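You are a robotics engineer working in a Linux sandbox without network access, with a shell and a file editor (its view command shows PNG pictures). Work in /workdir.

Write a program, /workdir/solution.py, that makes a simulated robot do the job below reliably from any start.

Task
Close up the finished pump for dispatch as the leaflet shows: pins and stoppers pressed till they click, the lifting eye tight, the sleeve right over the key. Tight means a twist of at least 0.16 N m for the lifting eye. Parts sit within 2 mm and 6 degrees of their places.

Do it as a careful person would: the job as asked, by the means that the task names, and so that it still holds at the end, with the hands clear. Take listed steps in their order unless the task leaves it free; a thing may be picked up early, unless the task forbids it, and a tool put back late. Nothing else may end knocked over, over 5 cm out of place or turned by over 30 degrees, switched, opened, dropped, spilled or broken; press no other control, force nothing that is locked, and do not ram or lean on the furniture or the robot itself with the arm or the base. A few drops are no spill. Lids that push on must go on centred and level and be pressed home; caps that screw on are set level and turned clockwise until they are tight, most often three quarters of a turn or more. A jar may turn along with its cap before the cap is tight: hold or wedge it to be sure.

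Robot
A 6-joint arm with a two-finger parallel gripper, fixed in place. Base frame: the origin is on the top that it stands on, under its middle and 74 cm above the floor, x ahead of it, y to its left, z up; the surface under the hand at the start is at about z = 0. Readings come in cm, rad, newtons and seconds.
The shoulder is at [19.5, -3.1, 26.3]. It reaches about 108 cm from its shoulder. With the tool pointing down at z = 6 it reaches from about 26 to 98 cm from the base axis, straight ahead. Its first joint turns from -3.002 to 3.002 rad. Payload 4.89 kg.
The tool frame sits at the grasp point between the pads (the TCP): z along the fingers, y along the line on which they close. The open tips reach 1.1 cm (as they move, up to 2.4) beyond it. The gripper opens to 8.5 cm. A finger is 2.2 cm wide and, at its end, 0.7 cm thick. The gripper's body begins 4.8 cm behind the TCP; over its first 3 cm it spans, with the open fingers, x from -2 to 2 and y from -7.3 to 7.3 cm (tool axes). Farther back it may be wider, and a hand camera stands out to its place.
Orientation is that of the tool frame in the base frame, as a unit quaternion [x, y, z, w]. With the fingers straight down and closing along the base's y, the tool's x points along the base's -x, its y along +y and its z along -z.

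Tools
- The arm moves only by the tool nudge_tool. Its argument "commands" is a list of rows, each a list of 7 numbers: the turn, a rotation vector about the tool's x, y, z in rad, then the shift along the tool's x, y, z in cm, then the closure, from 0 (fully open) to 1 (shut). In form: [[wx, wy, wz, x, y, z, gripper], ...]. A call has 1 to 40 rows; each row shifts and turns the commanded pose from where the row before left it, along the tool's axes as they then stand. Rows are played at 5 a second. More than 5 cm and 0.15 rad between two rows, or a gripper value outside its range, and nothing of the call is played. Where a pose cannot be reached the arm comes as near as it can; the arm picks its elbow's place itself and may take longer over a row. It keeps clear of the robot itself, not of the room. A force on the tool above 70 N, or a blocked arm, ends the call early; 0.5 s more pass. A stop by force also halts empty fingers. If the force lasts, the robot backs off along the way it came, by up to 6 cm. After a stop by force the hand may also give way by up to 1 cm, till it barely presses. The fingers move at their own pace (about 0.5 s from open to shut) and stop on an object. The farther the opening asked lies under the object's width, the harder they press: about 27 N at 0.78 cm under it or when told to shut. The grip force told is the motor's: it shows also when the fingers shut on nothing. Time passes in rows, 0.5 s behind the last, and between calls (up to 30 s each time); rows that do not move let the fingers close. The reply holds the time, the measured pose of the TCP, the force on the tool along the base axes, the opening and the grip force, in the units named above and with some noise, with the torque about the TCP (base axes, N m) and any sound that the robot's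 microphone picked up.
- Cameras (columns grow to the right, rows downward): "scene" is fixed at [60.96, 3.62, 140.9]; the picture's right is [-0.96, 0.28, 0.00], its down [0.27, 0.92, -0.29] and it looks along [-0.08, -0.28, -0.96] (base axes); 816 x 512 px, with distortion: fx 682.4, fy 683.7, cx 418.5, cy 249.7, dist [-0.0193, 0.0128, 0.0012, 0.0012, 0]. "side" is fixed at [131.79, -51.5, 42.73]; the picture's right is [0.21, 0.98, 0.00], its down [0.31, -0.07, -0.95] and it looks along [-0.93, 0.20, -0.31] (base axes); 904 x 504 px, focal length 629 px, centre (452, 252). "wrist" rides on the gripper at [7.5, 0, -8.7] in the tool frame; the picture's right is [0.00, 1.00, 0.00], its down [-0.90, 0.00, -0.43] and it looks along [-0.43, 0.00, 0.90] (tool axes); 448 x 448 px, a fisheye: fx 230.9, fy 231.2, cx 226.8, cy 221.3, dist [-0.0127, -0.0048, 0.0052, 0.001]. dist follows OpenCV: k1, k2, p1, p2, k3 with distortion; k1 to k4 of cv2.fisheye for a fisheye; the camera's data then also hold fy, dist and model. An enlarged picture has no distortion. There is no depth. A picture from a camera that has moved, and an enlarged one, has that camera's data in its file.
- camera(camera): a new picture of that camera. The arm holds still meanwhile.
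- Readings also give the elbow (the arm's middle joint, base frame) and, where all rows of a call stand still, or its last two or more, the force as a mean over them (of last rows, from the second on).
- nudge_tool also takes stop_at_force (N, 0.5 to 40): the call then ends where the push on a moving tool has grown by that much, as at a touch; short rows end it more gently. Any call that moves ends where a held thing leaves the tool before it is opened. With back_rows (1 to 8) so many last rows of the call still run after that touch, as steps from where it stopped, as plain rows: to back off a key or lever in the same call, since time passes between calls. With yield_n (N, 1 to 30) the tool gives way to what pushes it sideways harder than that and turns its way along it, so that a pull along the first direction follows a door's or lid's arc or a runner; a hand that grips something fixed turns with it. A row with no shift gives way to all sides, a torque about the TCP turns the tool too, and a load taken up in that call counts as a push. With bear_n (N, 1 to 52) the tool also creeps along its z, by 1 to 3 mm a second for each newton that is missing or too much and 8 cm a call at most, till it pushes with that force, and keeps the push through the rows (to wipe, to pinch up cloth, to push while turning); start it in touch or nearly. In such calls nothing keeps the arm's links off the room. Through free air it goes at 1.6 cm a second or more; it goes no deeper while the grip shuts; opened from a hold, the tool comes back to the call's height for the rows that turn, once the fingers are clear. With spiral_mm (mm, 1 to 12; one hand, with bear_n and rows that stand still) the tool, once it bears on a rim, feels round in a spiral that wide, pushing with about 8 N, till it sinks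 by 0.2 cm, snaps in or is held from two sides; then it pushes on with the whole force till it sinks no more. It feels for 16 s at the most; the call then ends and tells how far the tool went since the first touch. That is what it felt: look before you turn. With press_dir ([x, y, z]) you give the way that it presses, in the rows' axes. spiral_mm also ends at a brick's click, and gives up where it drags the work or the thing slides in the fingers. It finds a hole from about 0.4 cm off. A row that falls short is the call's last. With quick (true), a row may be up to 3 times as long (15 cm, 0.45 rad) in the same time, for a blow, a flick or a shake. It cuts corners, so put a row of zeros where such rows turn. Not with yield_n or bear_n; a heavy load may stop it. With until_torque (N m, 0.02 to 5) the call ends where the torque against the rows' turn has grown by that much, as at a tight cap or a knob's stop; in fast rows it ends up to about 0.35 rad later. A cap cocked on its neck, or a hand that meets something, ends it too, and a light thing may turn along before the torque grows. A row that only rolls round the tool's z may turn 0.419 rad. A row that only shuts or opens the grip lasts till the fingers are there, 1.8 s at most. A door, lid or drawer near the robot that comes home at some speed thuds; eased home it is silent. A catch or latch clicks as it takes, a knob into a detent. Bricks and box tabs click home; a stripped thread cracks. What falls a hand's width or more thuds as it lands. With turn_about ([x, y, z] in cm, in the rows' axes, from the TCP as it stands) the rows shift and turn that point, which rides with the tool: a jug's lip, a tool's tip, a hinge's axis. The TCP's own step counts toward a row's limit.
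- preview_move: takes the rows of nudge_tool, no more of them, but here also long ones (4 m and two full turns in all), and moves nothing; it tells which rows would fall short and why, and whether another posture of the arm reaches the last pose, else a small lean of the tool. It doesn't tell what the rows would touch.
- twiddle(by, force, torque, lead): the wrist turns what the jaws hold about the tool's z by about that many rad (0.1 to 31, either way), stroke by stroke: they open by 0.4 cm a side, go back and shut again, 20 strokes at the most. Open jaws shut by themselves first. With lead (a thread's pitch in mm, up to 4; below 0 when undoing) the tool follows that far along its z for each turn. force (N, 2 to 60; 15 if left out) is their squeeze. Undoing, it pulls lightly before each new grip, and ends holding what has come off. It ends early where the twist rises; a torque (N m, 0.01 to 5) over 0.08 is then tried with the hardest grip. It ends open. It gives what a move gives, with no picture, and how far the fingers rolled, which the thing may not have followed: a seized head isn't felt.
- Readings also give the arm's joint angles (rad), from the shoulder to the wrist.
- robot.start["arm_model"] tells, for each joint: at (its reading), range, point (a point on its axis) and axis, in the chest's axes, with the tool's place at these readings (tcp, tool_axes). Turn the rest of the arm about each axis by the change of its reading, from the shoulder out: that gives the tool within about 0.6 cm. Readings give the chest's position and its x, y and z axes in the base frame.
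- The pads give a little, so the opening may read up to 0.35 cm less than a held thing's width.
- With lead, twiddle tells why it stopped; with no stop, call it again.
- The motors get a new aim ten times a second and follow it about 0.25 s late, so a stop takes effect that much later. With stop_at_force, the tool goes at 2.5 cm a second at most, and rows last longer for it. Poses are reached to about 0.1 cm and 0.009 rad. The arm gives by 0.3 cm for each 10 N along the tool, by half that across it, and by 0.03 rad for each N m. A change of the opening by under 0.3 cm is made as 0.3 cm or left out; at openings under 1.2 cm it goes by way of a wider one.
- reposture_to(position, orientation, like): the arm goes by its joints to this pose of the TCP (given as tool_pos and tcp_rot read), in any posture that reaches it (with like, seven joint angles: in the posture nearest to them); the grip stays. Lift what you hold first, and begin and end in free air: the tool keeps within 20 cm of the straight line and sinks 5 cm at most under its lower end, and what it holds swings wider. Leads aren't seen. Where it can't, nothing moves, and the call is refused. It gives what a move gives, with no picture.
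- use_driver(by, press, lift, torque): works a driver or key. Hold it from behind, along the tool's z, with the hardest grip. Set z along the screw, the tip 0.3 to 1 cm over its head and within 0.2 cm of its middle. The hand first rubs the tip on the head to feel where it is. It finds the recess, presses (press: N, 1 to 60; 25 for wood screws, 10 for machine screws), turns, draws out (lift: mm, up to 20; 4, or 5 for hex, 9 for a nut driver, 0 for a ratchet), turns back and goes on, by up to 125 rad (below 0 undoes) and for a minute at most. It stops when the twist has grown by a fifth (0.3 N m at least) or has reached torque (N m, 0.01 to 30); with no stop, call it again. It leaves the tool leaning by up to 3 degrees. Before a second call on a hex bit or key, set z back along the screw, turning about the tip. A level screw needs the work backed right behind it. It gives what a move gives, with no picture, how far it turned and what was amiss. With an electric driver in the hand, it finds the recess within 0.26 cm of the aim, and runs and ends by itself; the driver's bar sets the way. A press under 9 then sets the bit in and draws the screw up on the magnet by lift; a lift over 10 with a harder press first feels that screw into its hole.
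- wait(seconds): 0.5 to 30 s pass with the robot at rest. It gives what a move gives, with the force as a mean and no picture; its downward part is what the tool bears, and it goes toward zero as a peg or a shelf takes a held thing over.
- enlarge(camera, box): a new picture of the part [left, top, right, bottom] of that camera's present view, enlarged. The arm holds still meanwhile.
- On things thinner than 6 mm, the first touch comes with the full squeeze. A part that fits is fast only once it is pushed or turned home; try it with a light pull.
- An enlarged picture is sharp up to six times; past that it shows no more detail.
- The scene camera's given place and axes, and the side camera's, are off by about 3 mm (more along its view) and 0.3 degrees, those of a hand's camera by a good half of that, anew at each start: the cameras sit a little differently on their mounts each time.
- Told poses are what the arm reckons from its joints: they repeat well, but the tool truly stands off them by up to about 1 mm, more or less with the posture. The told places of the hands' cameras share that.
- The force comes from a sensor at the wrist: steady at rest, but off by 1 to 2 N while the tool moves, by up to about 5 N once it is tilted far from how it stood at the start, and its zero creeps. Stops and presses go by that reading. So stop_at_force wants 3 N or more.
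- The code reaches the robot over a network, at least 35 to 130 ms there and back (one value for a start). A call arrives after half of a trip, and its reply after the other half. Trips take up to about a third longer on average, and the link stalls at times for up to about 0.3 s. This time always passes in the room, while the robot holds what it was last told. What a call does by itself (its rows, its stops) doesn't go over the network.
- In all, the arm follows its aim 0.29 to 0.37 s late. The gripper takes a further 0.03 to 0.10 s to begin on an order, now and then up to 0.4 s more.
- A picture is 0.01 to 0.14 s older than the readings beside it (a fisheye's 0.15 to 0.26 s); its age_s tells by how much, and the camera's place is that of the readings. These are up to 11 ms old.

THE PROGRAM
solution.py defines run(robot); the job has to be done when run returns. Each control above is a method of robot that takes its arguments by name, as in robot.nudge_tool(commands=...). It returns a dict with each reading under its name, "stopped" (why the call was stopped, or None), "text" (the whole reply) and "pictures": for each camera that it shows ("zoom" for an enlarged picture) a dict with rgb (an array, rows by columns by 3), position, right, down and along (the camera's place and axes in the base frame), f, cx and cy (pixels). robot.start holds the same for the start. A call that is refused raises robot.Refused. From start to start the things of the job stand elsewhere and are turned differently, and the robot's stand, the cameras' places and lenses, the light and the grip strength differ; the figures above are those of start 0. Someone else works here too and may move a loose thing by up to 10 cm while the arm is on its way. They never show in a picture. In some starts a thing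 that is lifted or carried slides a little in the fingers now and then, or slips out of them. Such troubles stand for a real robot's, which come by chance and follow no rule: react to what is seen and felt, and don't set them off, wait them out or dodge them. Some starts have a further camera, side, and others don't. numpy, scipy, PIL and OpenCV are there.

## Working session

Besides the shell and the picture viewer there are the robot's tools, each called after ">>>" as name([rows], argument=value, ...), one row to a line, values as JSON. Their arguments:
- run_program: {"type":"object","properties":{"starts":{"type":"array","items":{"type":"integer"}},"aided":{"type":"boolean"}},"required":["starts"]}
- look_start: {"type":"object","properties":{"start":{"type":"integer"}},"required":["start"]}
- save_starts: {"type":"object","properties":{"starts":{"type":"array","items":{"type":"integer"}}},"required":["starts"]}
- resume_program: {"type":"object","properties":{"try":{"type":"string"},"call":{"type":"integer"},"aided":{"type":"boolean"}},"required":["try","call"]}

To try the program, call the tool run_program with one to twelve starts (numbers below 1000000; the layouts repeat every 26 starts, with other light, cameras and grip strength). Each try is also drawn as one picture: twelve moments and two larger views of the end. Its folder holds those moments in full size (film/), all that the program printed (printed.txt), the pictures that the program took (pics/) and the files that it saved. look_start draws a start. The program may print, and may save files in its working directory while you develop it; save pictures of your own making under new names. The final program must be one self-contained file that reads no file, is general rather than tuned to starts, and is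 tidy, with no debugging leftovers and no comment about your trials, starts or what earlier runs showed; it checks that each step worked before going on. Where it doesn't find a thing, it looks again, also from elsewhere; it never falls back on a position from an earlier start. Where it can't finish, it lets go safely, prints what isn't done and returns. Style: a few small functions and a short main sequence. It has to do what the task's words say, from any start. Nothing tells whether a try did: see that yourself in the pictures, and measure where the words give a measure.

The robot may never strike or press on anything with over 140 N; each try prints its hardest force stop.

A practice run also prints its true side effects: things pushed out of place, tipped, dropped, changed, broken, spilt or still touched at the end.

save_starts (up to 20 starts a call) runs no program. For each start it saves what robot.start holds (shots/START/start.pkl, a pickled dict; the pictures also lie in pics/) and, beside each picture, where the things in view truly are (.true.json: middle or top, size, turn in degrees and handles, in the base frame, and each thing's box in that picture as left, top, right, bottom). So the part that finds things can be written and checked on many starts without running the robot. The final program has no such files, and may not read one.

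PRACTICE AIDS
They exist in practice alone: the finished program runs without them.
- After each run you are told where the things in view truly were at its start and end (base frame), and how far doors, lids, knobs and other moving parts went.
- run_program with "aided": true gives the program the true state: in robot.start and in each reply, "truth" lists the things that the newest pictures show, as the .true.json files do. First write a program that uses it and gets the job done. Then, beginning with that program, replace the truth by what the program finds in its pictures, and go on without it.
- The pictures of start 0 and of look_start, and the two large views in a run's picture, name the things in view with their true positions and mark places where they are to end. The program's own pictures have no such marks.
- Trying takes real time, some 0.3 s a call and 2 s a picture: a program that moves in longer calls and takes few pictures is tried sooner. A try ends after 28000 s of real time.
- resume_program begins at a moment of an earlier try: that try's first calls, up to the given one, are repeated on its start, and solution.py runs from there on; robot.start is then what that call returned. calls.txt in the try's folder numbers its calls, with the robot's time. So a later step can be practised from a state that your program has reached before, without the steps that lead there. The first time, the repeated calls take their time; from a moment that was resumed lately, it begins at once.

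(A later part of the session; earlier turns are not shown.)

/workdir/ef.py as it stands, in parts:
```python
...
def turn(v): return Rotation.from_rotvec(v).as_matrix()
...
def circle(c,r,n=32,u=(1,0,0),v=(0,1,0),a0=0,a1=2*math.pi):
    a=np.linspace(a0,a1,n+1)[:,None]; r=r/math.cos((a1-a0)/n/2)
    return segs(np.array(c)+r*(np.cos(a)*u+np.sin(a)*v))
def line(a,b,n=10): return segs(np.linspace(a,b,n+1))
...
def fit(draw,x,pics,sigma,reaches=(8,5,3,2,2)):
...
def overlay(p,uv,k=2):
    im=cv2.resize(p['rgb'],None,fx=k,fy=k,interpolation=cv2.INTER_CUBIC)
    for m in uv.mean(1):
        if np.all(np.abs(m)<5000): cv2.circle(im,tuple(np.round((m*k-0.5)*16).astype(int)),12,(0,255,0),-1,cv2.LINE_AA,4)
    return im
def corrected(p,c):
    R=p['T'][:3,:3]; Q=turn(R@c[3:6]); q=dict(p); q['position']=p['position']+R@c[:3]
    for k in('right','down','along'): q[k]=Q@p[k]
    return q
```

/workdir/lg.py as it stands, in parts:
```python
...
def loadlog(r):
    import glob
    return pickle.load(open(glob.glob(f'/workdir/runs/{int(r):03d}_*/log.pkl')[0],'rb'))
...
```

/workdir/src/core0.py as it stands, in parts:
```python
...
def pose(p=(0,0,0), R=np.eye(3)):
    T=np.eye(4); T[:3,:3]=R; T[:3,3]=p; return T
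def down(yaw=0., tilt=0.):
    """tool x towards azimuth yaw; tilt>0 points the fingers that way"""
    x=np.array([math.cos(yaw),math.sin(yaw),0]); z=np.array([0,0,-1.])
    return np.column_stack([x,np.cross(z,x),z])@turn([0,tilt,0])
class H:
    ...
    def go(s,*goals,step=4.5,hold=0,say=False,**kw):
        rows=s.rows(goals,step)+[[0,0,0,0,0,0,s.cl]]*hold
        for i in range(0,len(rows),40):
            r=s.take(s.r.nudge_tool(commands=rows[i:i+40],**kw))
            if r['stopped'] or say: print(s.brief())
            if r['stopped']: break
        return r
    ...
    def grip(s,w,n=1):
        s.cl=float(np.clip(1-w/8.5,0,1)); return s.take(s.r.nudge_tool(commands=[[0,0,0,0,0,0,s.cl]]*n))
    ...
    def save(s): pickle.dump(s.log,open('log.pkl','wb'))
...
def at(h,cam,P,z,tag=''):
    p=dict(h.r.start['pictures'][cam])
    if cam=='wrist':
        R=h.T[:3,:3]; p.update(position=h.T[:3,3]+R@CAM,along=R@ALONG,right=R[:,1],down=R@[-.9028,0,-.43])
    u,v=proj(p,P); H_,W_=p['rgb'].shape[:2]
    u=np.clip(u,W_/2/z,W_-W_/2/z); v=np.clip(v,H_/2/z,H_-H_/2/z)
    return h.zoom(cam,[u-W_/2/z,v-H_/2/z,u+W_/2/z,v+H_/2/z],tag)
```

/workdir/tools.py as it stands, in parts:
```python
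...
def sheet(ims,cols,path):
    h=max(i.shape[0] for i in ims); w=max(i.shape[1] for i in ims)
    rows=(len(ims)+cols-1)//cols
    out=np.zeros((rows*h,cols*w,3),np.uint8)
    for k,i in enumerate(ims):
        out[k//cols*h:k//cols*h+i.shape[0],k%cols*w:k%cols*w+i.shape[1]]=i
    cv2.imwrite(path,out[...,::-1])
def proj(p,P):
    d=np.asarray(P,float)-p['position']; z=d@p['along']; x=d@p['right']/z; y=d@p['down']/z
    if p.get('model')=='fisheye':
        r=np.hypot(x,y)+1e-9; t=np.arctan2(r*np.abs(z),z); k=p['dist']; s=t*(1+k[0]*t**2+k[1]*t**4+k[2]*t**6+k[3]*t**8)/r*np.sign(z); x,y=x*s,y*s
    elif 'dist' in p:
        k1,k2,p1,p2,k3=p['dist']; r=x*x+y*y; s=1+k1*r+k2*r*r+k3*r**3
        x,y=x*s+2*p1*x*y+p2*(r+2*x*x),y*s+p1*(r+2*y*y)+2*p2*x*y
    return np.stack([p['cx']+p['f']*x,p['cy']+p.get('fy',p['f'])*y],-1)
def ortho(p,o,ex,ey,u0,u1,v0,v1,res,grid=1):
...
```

View /workdir/v/a.png

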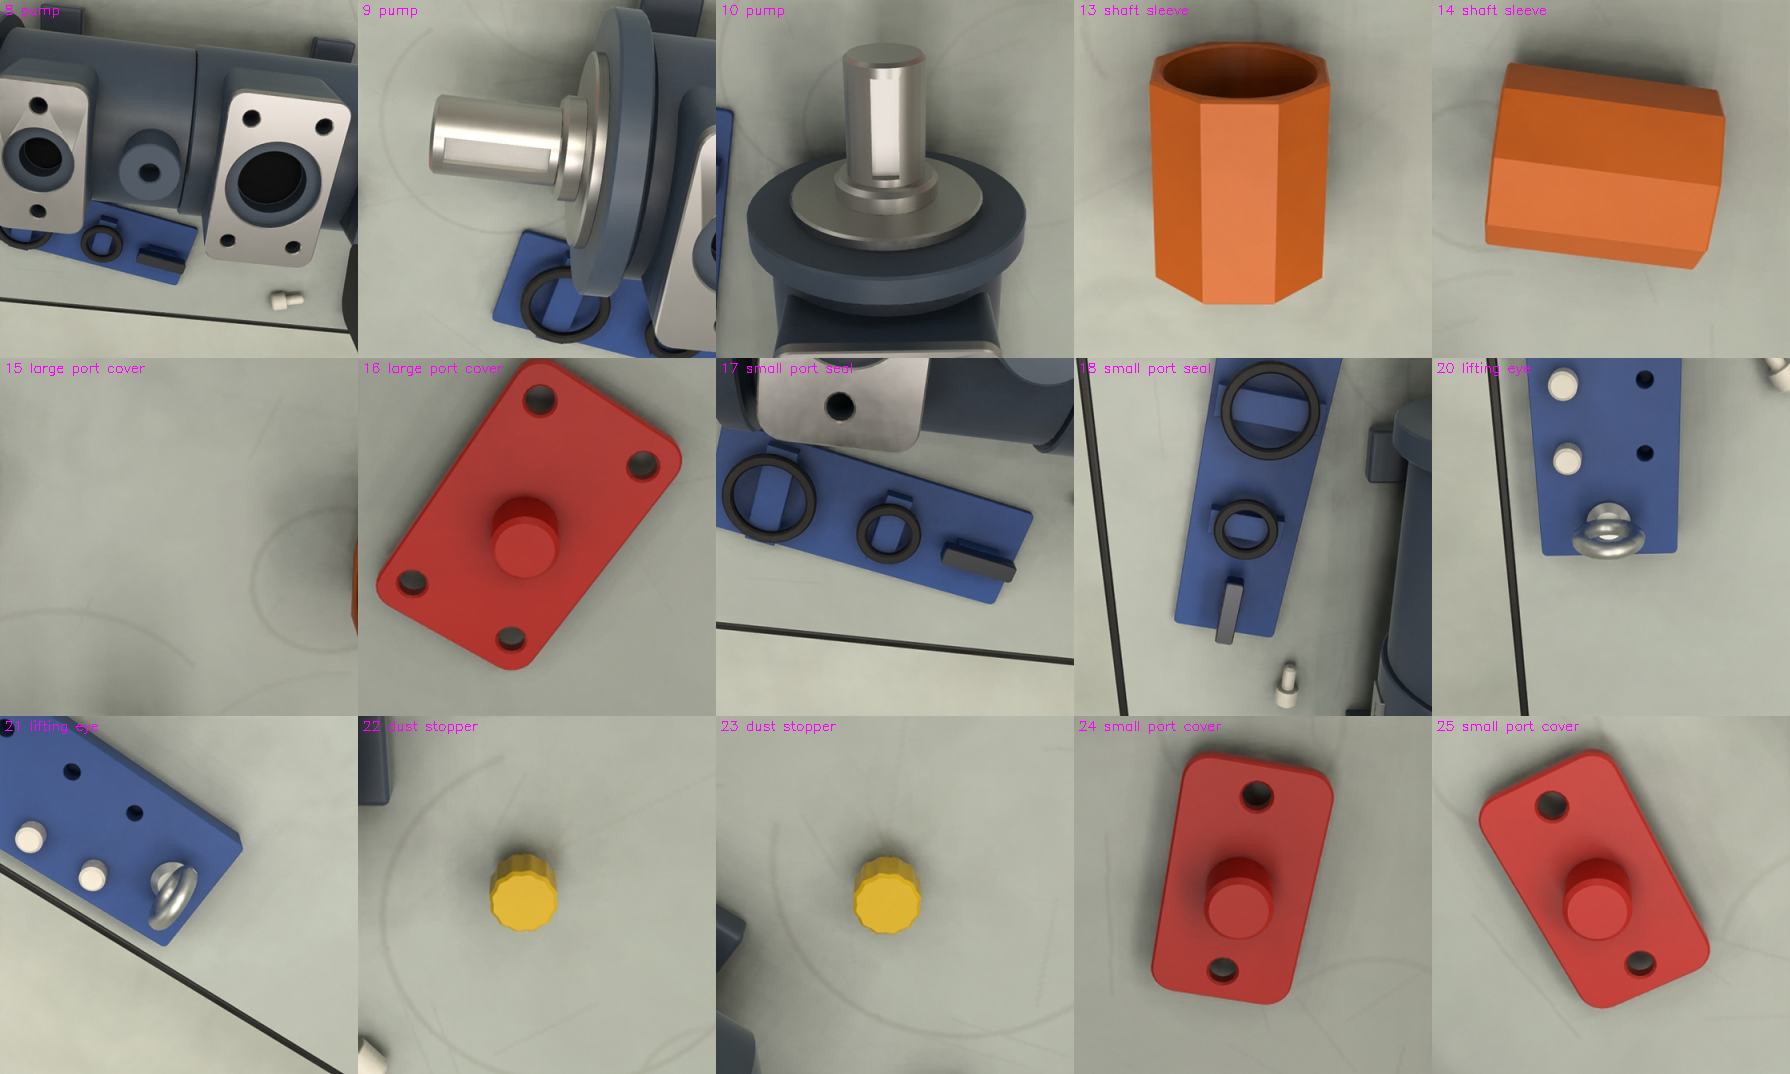

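View /workdir/v/b.png

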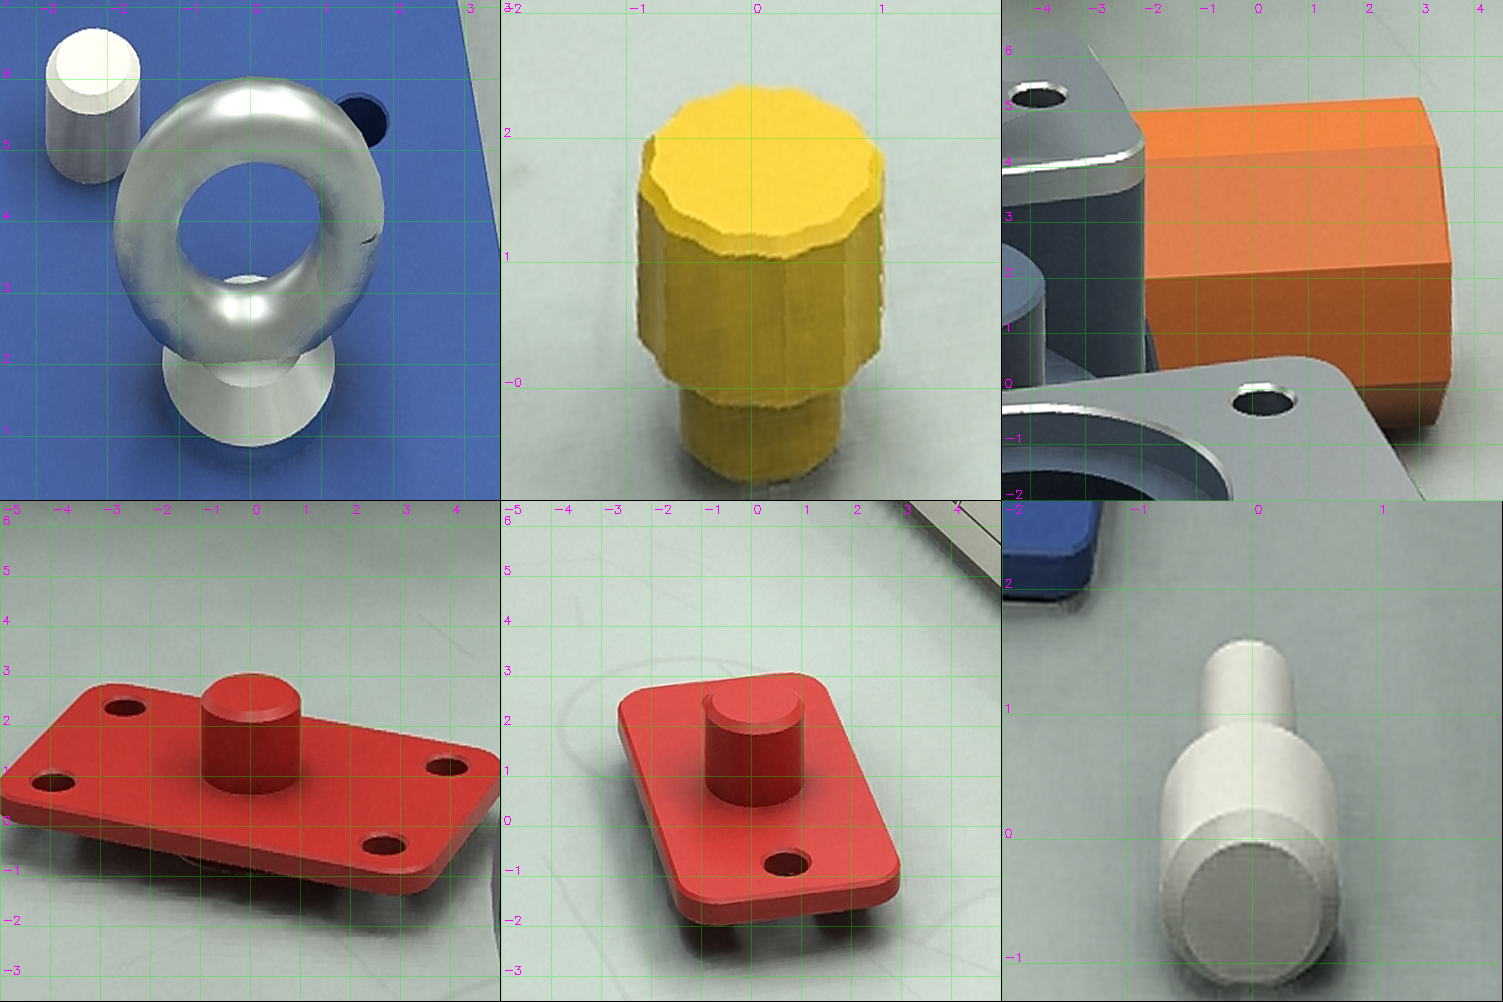

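View /workdir/v/c.png

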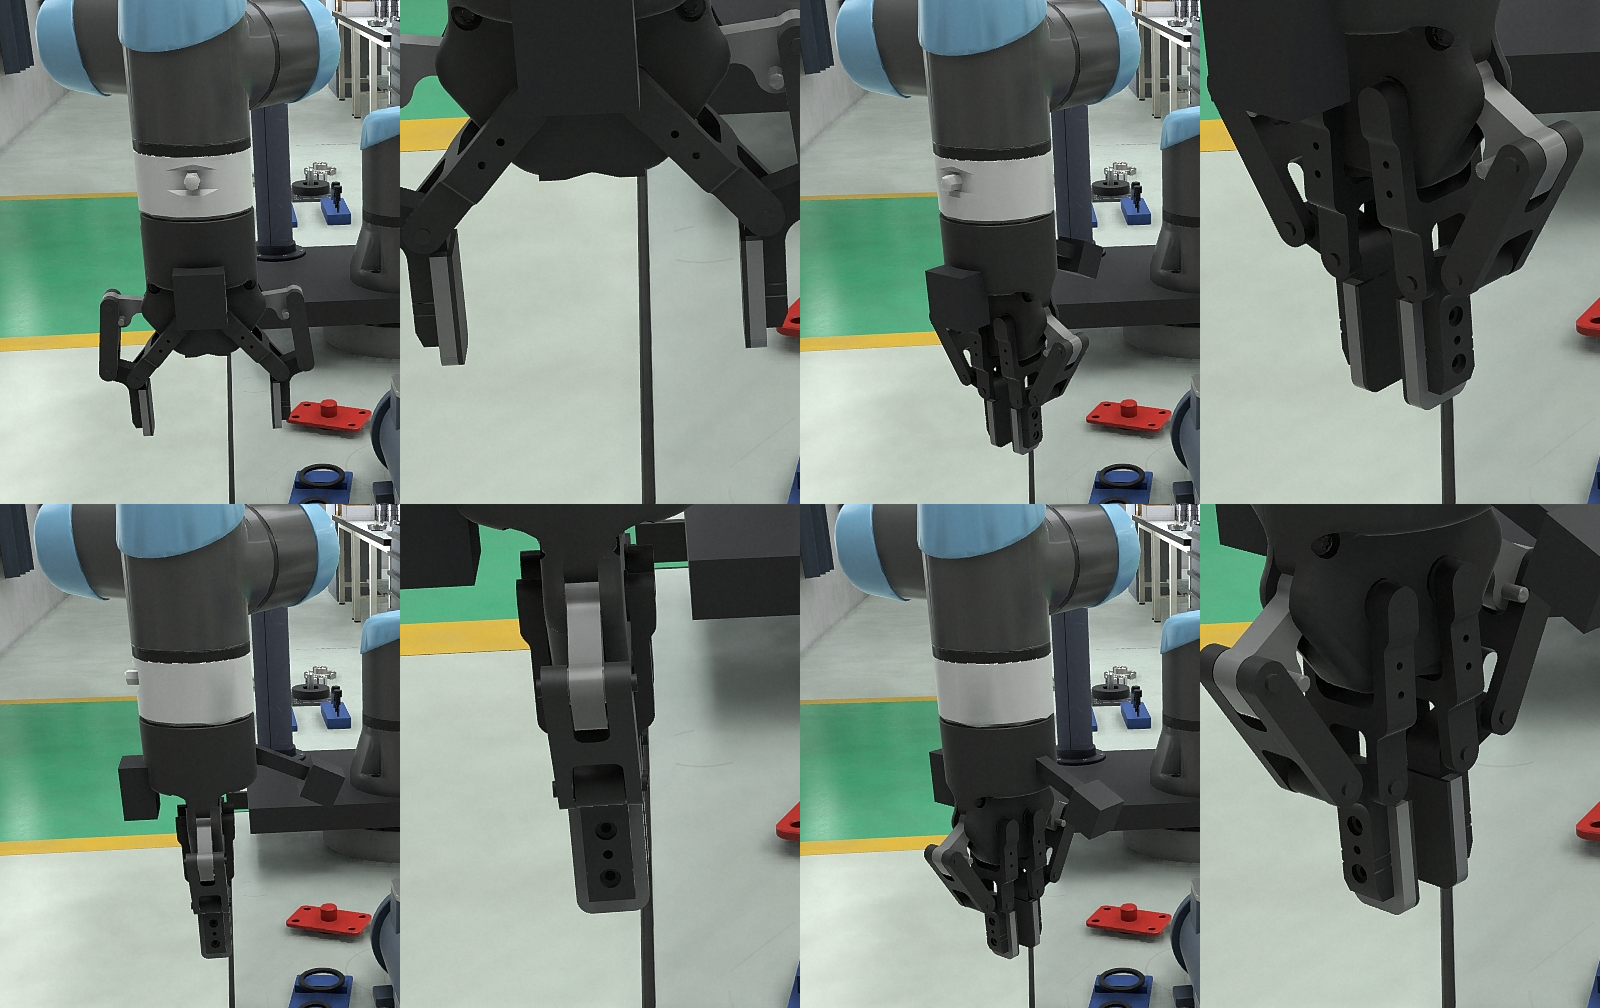

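```bash
cd /workdir; cat > m3.py <<'E'
from tools import *; from lg import loadlog
L=loadlog(6); Hd=[p for p in L if p['tag']=='hand']
ims=[]
for p,ax in((Hd[0],1),(Hd[4],0)):
    T=p['T']; ims.append(ortho(p,T[:3,3],T[:3,ax],-T[:3,2],-11,11,-4,29,0.035,1))
p=Hd[5]; T=p['T']; ims.append(ortho(p,T[:3,3],T[:3,0],-T[:3,2],-4,4,-4,10,0.015,1))
ims=[(255*(i/255.)**0.6).astype(np.uint8) for i in ims]
sheet(ims,3,'v/a.png')
print(L[15]['T'].round(2))
E
python3 m3.py
cat > m4.py <<'E'
from ef import *; from lg import loadlog; from tools import sheet
L=loadlog(6)
Y,Z,X=(0,1,0),(0,0,1),(1,0,0)
def solve(idx,G,model,cam=None,reaches=(10,7,5,3,2,2),S={}):
    names=list(G); n=len(names)
    def draw(x,p):
        g=type('g',(),dict(zip(names,x))); q=corrected(p,x[n:] if cam is None else cam)
        R=turn([0,0,g.yaw]); o=np.array([g.X,g.Y,0])
        return proj(q,np.concatenate(model(g,R.T@(q['position']-o)))@R.T+o)
    P=[L[i] for i in idx]
    x,sd,e,W=fit(draw,list(G.values())+[0]*6,P,[S.get(k,0.03 if k=='yaw' else .3) for k in G]+[.2]*3+[.004]*3,reaches)
    print('; '.join(f'{k} {a:.3f}({b:.3f})' for k,a,b in zip(names,x,sd)), np.median(np.abs(e[W>.5])).round(2))
    return x,[overlay(p,draw(x,p),1) for p in P]
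def pump(g,eye):
    z=13.2; A=[circle([7.15,0,z],2.5,48),circle([-4.85,0,z],1.8,40),circle([.75,0,z],1.52,32),circle([7.15,0,12.69],1.78,32),circle([-4.85,0,12.69],1.08,32)]
    for s in(-1,1): A+=[circle([7.15+t*1.8,s*3.5,z],.44,16) for t in(-1,1)]+[circle([-4.85,s*2.9,z],.44,16)]
    return A
x,_=solve([7,8,11],dict(X=55,Y=-4.5,yaw=0),pump); cam=x[3:]; print(cam.round(4)); X0,Y0,yaw0=x[:3]
def sides(a,b,r,eye,n=10):
    a,b=np.array(a,float),np.array(b,float); u=(b-a)/np.linalg.norm(b-a); v=eye-a; v-=u*(v@u); d=np.linalg.norm(v); v/=d; w=np.cross(u,v); c=r/d
    return [line(a+o,b+o,n) for o in(r*(c*v+s*math.sqrt(1-c*c)*w) for s in(-1,1))]
def shaft(g,eye):
    zt=g.z+math.sqrt(g.r**2-g.kw**2)
    A=sides([-15.3,0,g.z],[-12.3,0,g.z],g.r,eye,20)+[line([g.k0+.1,s*g.kw,zt],[g.k1-.1,s*g.kw,zt],20) for s in(-1,1)]
    A+=[circle([k,0,g.z],g.r,6,Y,Z,1.3,1.84) for k in(g.k0,g.k1)]+[circle([g.end,0,g.z],g.r-.1,16,Y,Z,.6,2.5),circle([g.fx,0,g.z],g.fr,30,Y,Z,0.3,2.8),circle([g.px,0,g.z],g.pr,30,Y,Z,0.3,2.8),circle([g.cx,0,g.z],g.cr,16,Y,Z,0.6,2.5)]
    return A
x,ims=solve([9,10,12],dict(X=X0,Y=Y0,yaw=yaw0,z=6.2,r=1.5,kw=.55,k0=-15.3,k1=-11.15,end=-15.8,fx=-9.3,fr=5.6,px=-10.1,pr=3.8,cx=-10.8,cr=2),shaft,cam,(5,4,3,2,2),dict(X=1e-4,Y=1e-4,yaw=1e-5))
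def cover(holes):
    def m(g,eye):
        A=[circle([a*g.hx,b*g.hy,g.z],g.hr,20) for a,b in holes]+[circle([0,0,g.top],g.tr,30)]+sides([0,0,g.z+.3],[0,0,g.top-.3],g.kr,eye,4)
        for s in(-1,1): A+=[line([s*g.w,-3,g.z],[s*g.w,3,g.z],20),line([-1.3,s*g.l,g.z],[1.3,s*g.l,g.z])]
        return A
    return m
ims+=solve([24,25],dict(X=55,Y=11.5,yaw=math.radians(-101),z=1.2,hx=0,hy=2.9,hr=.48,top=2.9,tr=.88,kr=1,w=2.2,l=3.9),cover([(0,1),(0,-1)]),cam)[1]
ims+=solve([16],dict(X=30.5,Y=-13.1,yaw=math.radians(153),z=1.2,hx=1.8,hy=3.5,hr=.48,top=2.9,tr=.88,kr=1,w=2.8,l=4.6),cover([(1,1),(1,-1),(-1,1),(-1,-1)]),cam,S=dict(hx=1e-3,hy=1e-3))[1]
def rest(g,eye):
    A=[]
    for s in(-1,1): A+=[line([-8,s*g.w,g.z],[8,s*g.w,g.z],30),line([s*g.l,-2.5,g.z],[s*g.l,2.5,g.z]),line([g.kx-1.7,s*g.kw,g.kz],[g.kx+1.7,s*g.kw,g.kz]),line([g.kx+s*g.kl,-.3,g.kz],[g.kx+s*g.kl,.3,g.kz],3)]
    A+=[circle([g.ax,0,g.az],g.ar,40),circle([g.ax,0,g.az],g.ai,40),circle([g.bx,0,g.az],g.br,40),circle([g.bx,0,g.az],g.bi,40)]
    return A
ims+=solve([17,18,19],dict(X=51.4,Y=-16.4,yaw=math.radians(-11),w=3,l=8.5,z=.3,kx=6.2,kw=.5,kl=2,kz=2.3,ax=-5.2,az=1.65,ar=2.37,ai=1.85,bx=1.2,br=1.7,bi=1.15),rest,cam,(6,4,3,2,2))[1]
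def rack(g,eye):
    A=[circle([a,b,g.z],g.hr,16) for a,b in[(g.x0,g.hy),(g.x1,g.hy)]]
    for s in(-1,1): A+=[line([-7,s*g.w,g.z],[7,s*g.w,g.z],30)]
    A+=[line([g.l,-3,g.z],[g.l,3,g.z])]+[circle([a,-g.hy,g.top],g.tr,20) for a in(g.x0,g.x1)]
    return A
ims+=solve([20,21],dict(X=82.3,Y=-18.7,yaw=math.radians(1),w=3.7,l=7.7,z=2.2,x0=-1.9,x1=1.9,hy=2,hr=.42,top=3.3,tr=.55),rack,cam,(8,6,4,3,2,2))[1]
sheet(ims,4,'v/b.png')
E
python3 m4.py
```

```text
[[-1.000e+00 -0.000e+00 -0.000e+00  2.576e+01]
 [-0.000e+00  1.000e+00  1.000e-02 -2.910e+00]
 [-0.000e+00  1.000e-02 -1.000e+00  2.224e+01]
 [ 0.000e+00  0.000e+00  0.000e+00  1.000e+00]]
X 55.006(0.002); Y -4.546(0.008); yaw 0.008(0.004) 0.24
[-0.1582  0.2048 -0.2806 -0.0021  0.0011 -0.002 ]
X 55.006(0.000); Y -4.546(0.000); yaw 0.008(0.000); z 6.157(0.007); r 1.496(0.003); kw 0.586(0.004); k0 -15.284(0.006); k1 -11.228(0.007); end -15.839(0.004); fx -9.332(0.005); fr 5.645(0.011); px -9.921(0.005); pr 3.733(0.011); cx -10.911(0.006); cr 1.917(0.023) 0.49
X 55.081(0.004); Y 11.398(0.002); yaw -1.748(0.001); z 1.124(0.009); hx 0.000(0.300); hy 2.909(0.003); hr 0.499(0.002); top 2.725(0.009); tr 0.852(0.002); kr 0.999(0.004); w 2.201(0.002); l 3.855(0.003) 0.22
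X 30.435(0.002); Y -13.100(0.009); yaw 2.682(0.001); z 1.138(0.020); hx 1.800(0.001); hy 3.500(0.001); hr 0.431(0.002); top 2.821(0.020); tr 0.849(0.003); kr 0.992(0.006); w 2.802(0.003); l 4.607(0.004) 0.11
X 51.345(0.005); Y -16.445(0.002); yaw -0.183(0.000); w 3.066(0.003); l 8.530(0.005); z 0.280(0.006); kx 6.195(0.010); kw 0.441(0.004); kl 1.970(0.008); kz 2.231(0.010); ax -5.221(0.006); az 1.593(0.006); ar 2.432(0.003); ai 1.802(0.003); bx 1.165(0.006); br 1.753(0.003); bi 1.094(0.004) 0.36
X 82.260(0.150); Y -18.831(0.005); yaw 0.024(0.001); w 3.792(0.004); l 7.740(0.150); z 2.101(0.012); x0 -1.940(0.150); x1 1.856(0.150); hy 2.001(0.003); hr 0.443(0.003); top 3.167(0.015); tr 0.704(0.003) 0.14
```

View /workdir/v/a.png

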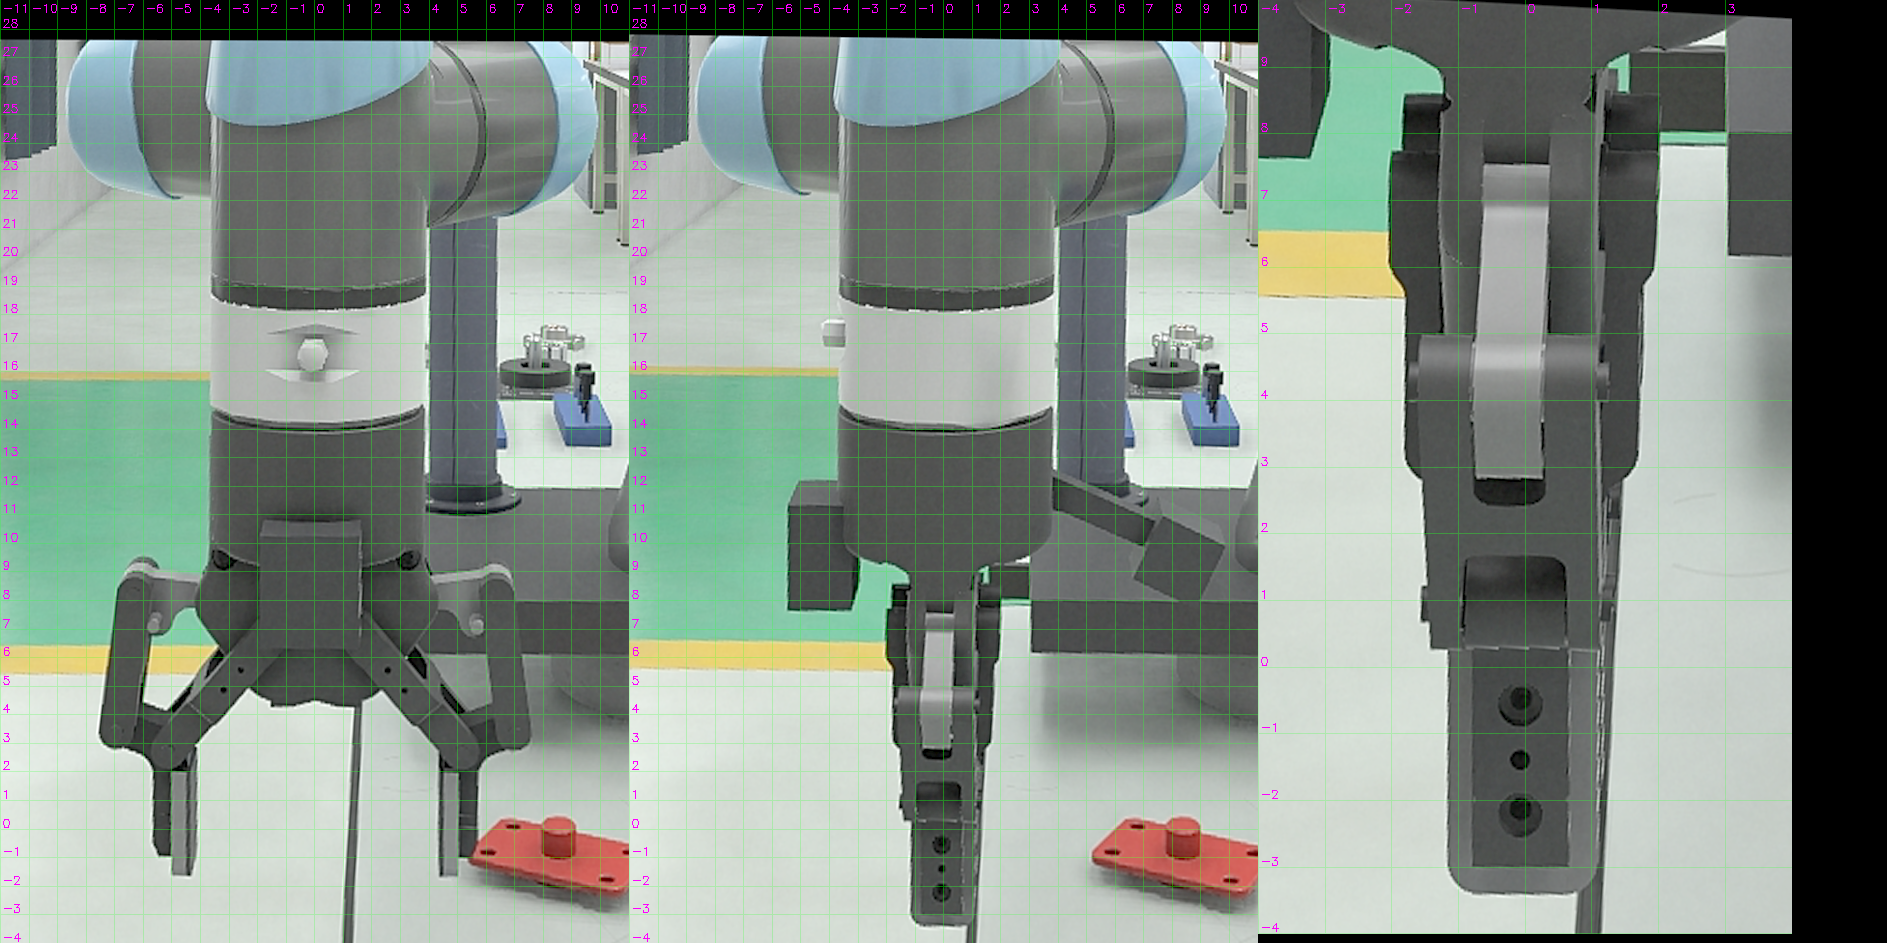

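View /workdir/v/b.png

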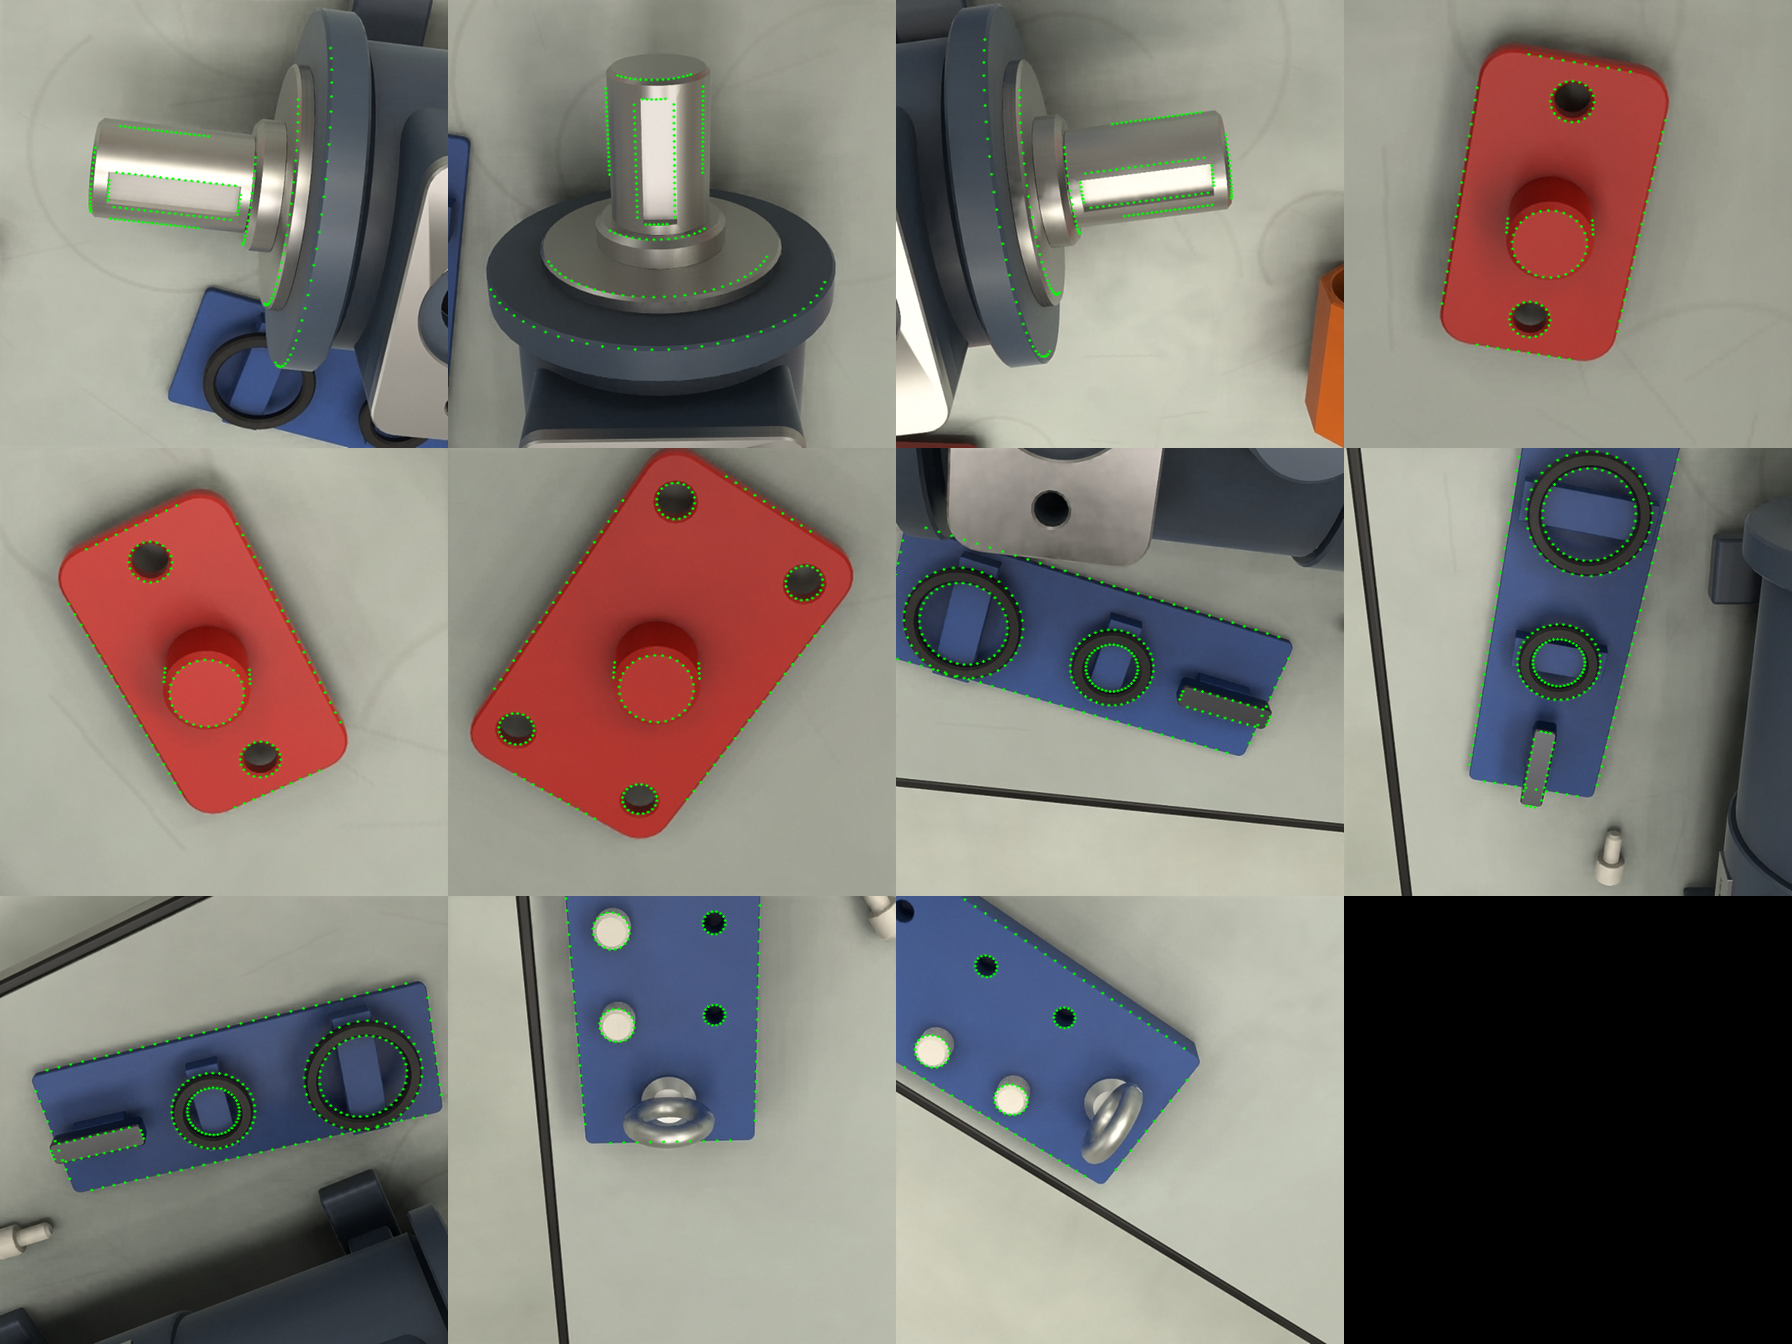

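```bash
cd /workdir
cat >> src/core0.py <<'E'
def tip(w): return 1.1+5.71*(math.sqrt(1-(w/11.42-0.1028)**2)-0.7668)
def up(T,d): T=T.copy(); T[2,3]+=d; return T
def say(h,tag):
    r=h.last; extra=[l for l in r['text'].split('\n') if not l.startswith(('t:','tool_pos','tcp_rot','ft_force','mean force','torque','gripper_','joint','elbow','chest'))]
    print(tag,r['tool_pos'],'F',r.get('mean force',r['ft_force']),'M',r['torque'],'w',r['gripper_width'],r['gripper_force'],extra)
E
cat > src/e3.py <<'E'
def run(robot):
    h=H(robot)
    T={}
    for t in robot.start['truth']: T.setdefault(t['name'],[]).append(t)
    PX,PY=55,-4.5
    def pic(tag,z=3): 
        at(h,'wrist',h.T[:3,3]+2*h.T[:3,2],z,tag); at(h,'side',h.T[:3,3]+2*h.T[:3,2],6,tag)
    def over(G): h.go(up(h.T,max(0,22-h.T[2,3])),up(G,22-G[2,3]),up(G,2),hold=1); h.go(G,step=1,hold=1)
    try:
        for n,d,px in [('large port seal',4.7,7.15),('small port seal',3.4,-4.85)]:
            c=T[n][0]['centre']; h.grip(d+1)
            over(pose([c[0],c[1],1.55+tip(d)],down(math.pi-0.2))); say(h,n)
            h.grip(d-0.3,2); say(h,'light'); pic(n)
            h.go(up(h.T,3),hold=1); say(h,'lifted'); pic(n)
            over(pose([PX+px,PY,13.3+tip(d)],down(math.pi))); say(h,'at port'); pic(n)
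            h.grip(d+0.8,2); say(h,'open'); h.go(up(h.T,5),hold=1); pic(n)
        for n,px in [('large port cover',7.15),('small port cover',-4.85)]:
            c=T[n][0]['centre']; h.grip(4); yaw=math.radians(T[n][0]['yaw'])
            k=1 if 'large' in n else 1.5
            yaw=(yaw+k*math.pi)%math.pi+math.pi/2
            over(pose([c[0],c[1],1.5+tip(2)],down(yaw))); say(h,n)
            h.grip(0,2); say(h,'gripped'); h.go(up(h.T,18),pose([70,-20,40],down(math.pi)),hold=1); pic(n,2.5)
            h.go(pose([70,-20,40],down(math.pi,-0.6)),hold=1); pic(n,2.5)
            G=pose([PX+px,PY,14.9+tip(2)],down(math.pi if k==1 else math.pi/2))
            h.go(up(G,8)); over(G); pic(n,2.5)
            h.go(up(G,-1.6),step=0.2,stop_at_force=8,hold=0); say(h,'touch'); pic(n,2.5)
            h.grip(4,2); h.go(up(h.T,5),hold=1); say(h,'left'); pic(n,2.5)
        for i,(x,y) in [(1,(8.95,-3.5)),(2,(-4.85,-2.9))]:
            c=[t for t in T['push pin'] if t['tilt']==0][i-1]['centre']; h.grip(2.4)
            over(pose([c[0],c[1],2.45+tip(1.4)],down(math.pi))); h.grip(0,2); say(h,'pin')
            h.go(up(h.T,3),hold=1); pic('pin',4)
            G=pose([PX+x,PY+y,13.6+.25+1.7+tip(1.4)+.3],down(math.pi/2)); over(G); pic('pin',4)
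            for k in range(9):
                h.go(up(G,-0.25*(k+1)-.5),step=0.2,hold=3); say(h,'push')
                if h.last['mean force'][2]>(30 if i==1 else 3): break
            pic('pin',4); h.grip(2.4,2); h.go(up(h.T,3),hold=1); pic('pin',4)
            h.grip(0,2); G=pose([PX+x,PY+y,16+tip(0)],down(math.pi/2)); h.go(G,hold=1)
            for k in range(14):
                h.go(up(G,-0.2*(k+1)),step=0.2,hold=3); say(h,'press')
                if h.last['mean force'][2]>35: break
            h.go(up(h.T,3),hold=1); pic('pin',4)
    finally: h.save()
E
cat src/core0.py src/e3.py > solution.py
```

```text
(no output)
```

>>> run_program(starts=[7], aided=true)

```text
start 7: the program ran to its end; ended at 186 s after 156 calls; force stops 1, the hardest at 70 N; side effects: none; picture: runs/007_start7/film.png
truly, at the start (base frame, cm): large port seal middle [46.3, -15.4, 1.7], turned -11.0 degrees; large port cover middle [30.5, -13.1, 1.5], turned 153.0 degrees; small port seal middle [52.6, -16.6, 1.7], turned -11.0 degrees; small port cover middle [55.0, 11.5, 1.5], turned -101.0 degrees; shaft key middle [57.5, -17.6, 1.9], turned -11.0 degrees; shaft sleeve middle [33.4, 6.5, 2.5], turned -98.0 degrees; push pin middle [63.6, -14.1, 0.7], turned 84.0 degrees; push pin middle [80.4, -20.8, 1.9], turned 1.0 degrees; push pin middle [84.2, -20.7, 1.9], turned 1.0 degrees; push pin middle [79.9, -9.9, 0.7], turned 128.0 degrees; push pin middle [69.0, -21.2, 0.7], turned -75.0 degrees; push pin middle [77.5, -0.7, 0.7], turned 131.0 degrees; dust stopper middle [71.4, 5.1, 1.1], turned 33.0 degrees; dust stopper middle [84.3, -0.3, 1.1], turned 3.0 degrees; lifting eye middle [88.0, -18.7, 3.6], turned 91.0 degrees; seal rest middle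 [51.4, -16.4, 0.7], turned -11.0 degrees
truly, at the end (base frame, cm): large port seal middle [46.3, -15.4, 1.7], turned -11.0 degrees; large port cover middle [30.5, -13.1, 1.5], turned 153.0 degrees; small port seal middle [52.6, -16.5, 1.7], turned -11.0 degrees; small port cover middle [50.2, -4.5, 13.9], turned 90.0 degrees; shaft key middle [57.5, -17.6, 1.9], turned -11.0 degrees; shaft sleeve middle [33.4, 6.5, 2.5], turned -98.0 degrees; push pin middle [63.6, -14.1, 0.7], turned 84.0 degrees; push pin middle [64.0, -8.0, 13.1], turned -89.0 degrees; push pin middle [50.2, -7.4, 13.1], turned -89.0 degrees; push pin middle [79.9, -9.9, 0.7], turned 128.0 degrees; push pin middle [69.0, -21.2, 0.7], turned -75.0 degrees; push pin middle [77.5, -0.7, 0.7], turned 131.0 degrees; dust stopper middle [71.4, 5.1, 1.1], turned 33.0 degrees; dust stopper middle [84.3, -0.3, 1.1], turned 3.0 degrees; lifting eye middle [88.0, -18.6, 3.6], turned 91.0 degrees; finished pump middle [55.0, -4.5, 6.6], turned 0.0 degrees
r: 1, the hardest at 70 N']
press [63.92, -7.98, 16.95] F [0.22, -0.74, 0.45] M [0.15, 0.04, 0.01] w 0.0 24.0 ['stops so far: 1, the hardest at 70 N']
press [63.94, -8.0, 16.87] F [-0.16, -0.77, 1.84] M [0.1, 0.02, 0.01] w 0.0 19.5 ['stops so far: 1, the hardest at 70 N']
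press [63.96, -8.03, 16.86] F [-1.73, -0.95, 7.75] M [0.06, 0.05, 0.02] w 0.0 20.4 ['stops so far: 1, the hardest at 70 N']
press [64.0, -8.04, 16.85] F [-3.67, 0.24, 17.75] M [0.03, 0.1, 0.02] w 0.0 19.6 ['stops so far: 1, the hardest at 70 N']
press [64.01, -8.01, 16.82] F [-5.77, -0.18, 30.3] M [0.03, 0.22, 0.01] w 0.0 20.0 ['stops so far: 1, the hardest at 70 N']
press [64.03, -8.01, 16.78] F [-7.89, 1.59, 48.9] M [0.13, 0.21, 0.01] w 0.0 19.7 ['stops so far: 1, the hardest at 70 N']
pin [84.14, -20.72, 4.88] F [0.19, -0.56, 0.73] M [0.1, 0.02, 0.01] w 1.39 30.2 ['stops so far: 1, the hardest at 70 N']
push [50.2, -7.4, 17.62] F [-0.06, -0.22, 2.82] M [0.01, 0.0, 0.02] w 1.39 29.9 ['stops so far: 1, the hardest at 70 N']
push [50.17, -7.46, 17.31] F [-0.33, -0.63, 3.34] M [0.03, 0.06, 0.02] w 1.39 29.6 ['stops so far: 1, the hardest at 70 N']
press [50.19, -7.32, 18.28] F [-0.52, -0.69, 0.65] M [0.12, -0.05, 0.0] w 0.0 23.6 ['stops so far: 1, the hardest at 70 N']
press [50.15, -7.43, 18.05] F [0.13, 0.38, 3.36] M [0.04, 0.06, 0.01] w 0.0 20.1 ['stops so far: 1, the hardest at 70 N']
press [50.16, -7.4, 17.92] F [-0.05, 0.98, 5.7] M [0.08, 0.03, 0.02] w 0.0 19.8 ['stops so far: 1, the hardest at 70 N']
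press [50.19, -7.34, 17.77] F [-0.52, 0.51, 9.36] M [0.12, -0.01, 0.02] w 0.0 20.2 ['stops so far: 1, the hardest at 70 N']
press [50.14, -7.45, 17.34] F [0.39, 2.71, 8.19] M [0.13, -0.02, 0.01] w 0.0 19.8 ['heard: snap', 'stops so far: 1, the hardest at 70 N']
press [50.18, -7.4, 17.26] F [-0.59, 2.47, 8.66] M [0.11, -0.01, 0.02] w 0.0 19.7 ['stops so far: 1, the hardest at 70 N']
press [50.19, -7.42, 16.96] F [-0.77, 2.83, 9.24] M [0.17, 0.02, 0.0] w 0.0 20.2 ['stops so far: 1, the hardest at 70 N']
press [50.14, -7.36, 16.87] F [0.17, 2.25, 8.98] M [0.16, -0.03, 0.01] w 0.0 20.0 ['stops so far: 1, the hardest at 70 N']
press [50.16, -7.37, 16.84] F [-0.51, 3.58, 15.48] M [0.23, 0.03, 0.01] w 0.0 20.2 ['stops so far: 1, the hardest at 70 N']
press [50.18, -7.43, 16.81] F [-2.89, 4.18, 26.22] M [0.29, 0.09, 0.0] w 0.0 19.6 ['stops so far: 1, the hardest at 70 N']
press [50.19, -7.43, 16.78] F [-3.98, 5.56, 41.62] M [0.37, 0.13, 0.01] w 0.0 20.0 ['stops so far: 1, the hardest at 70 N']
```

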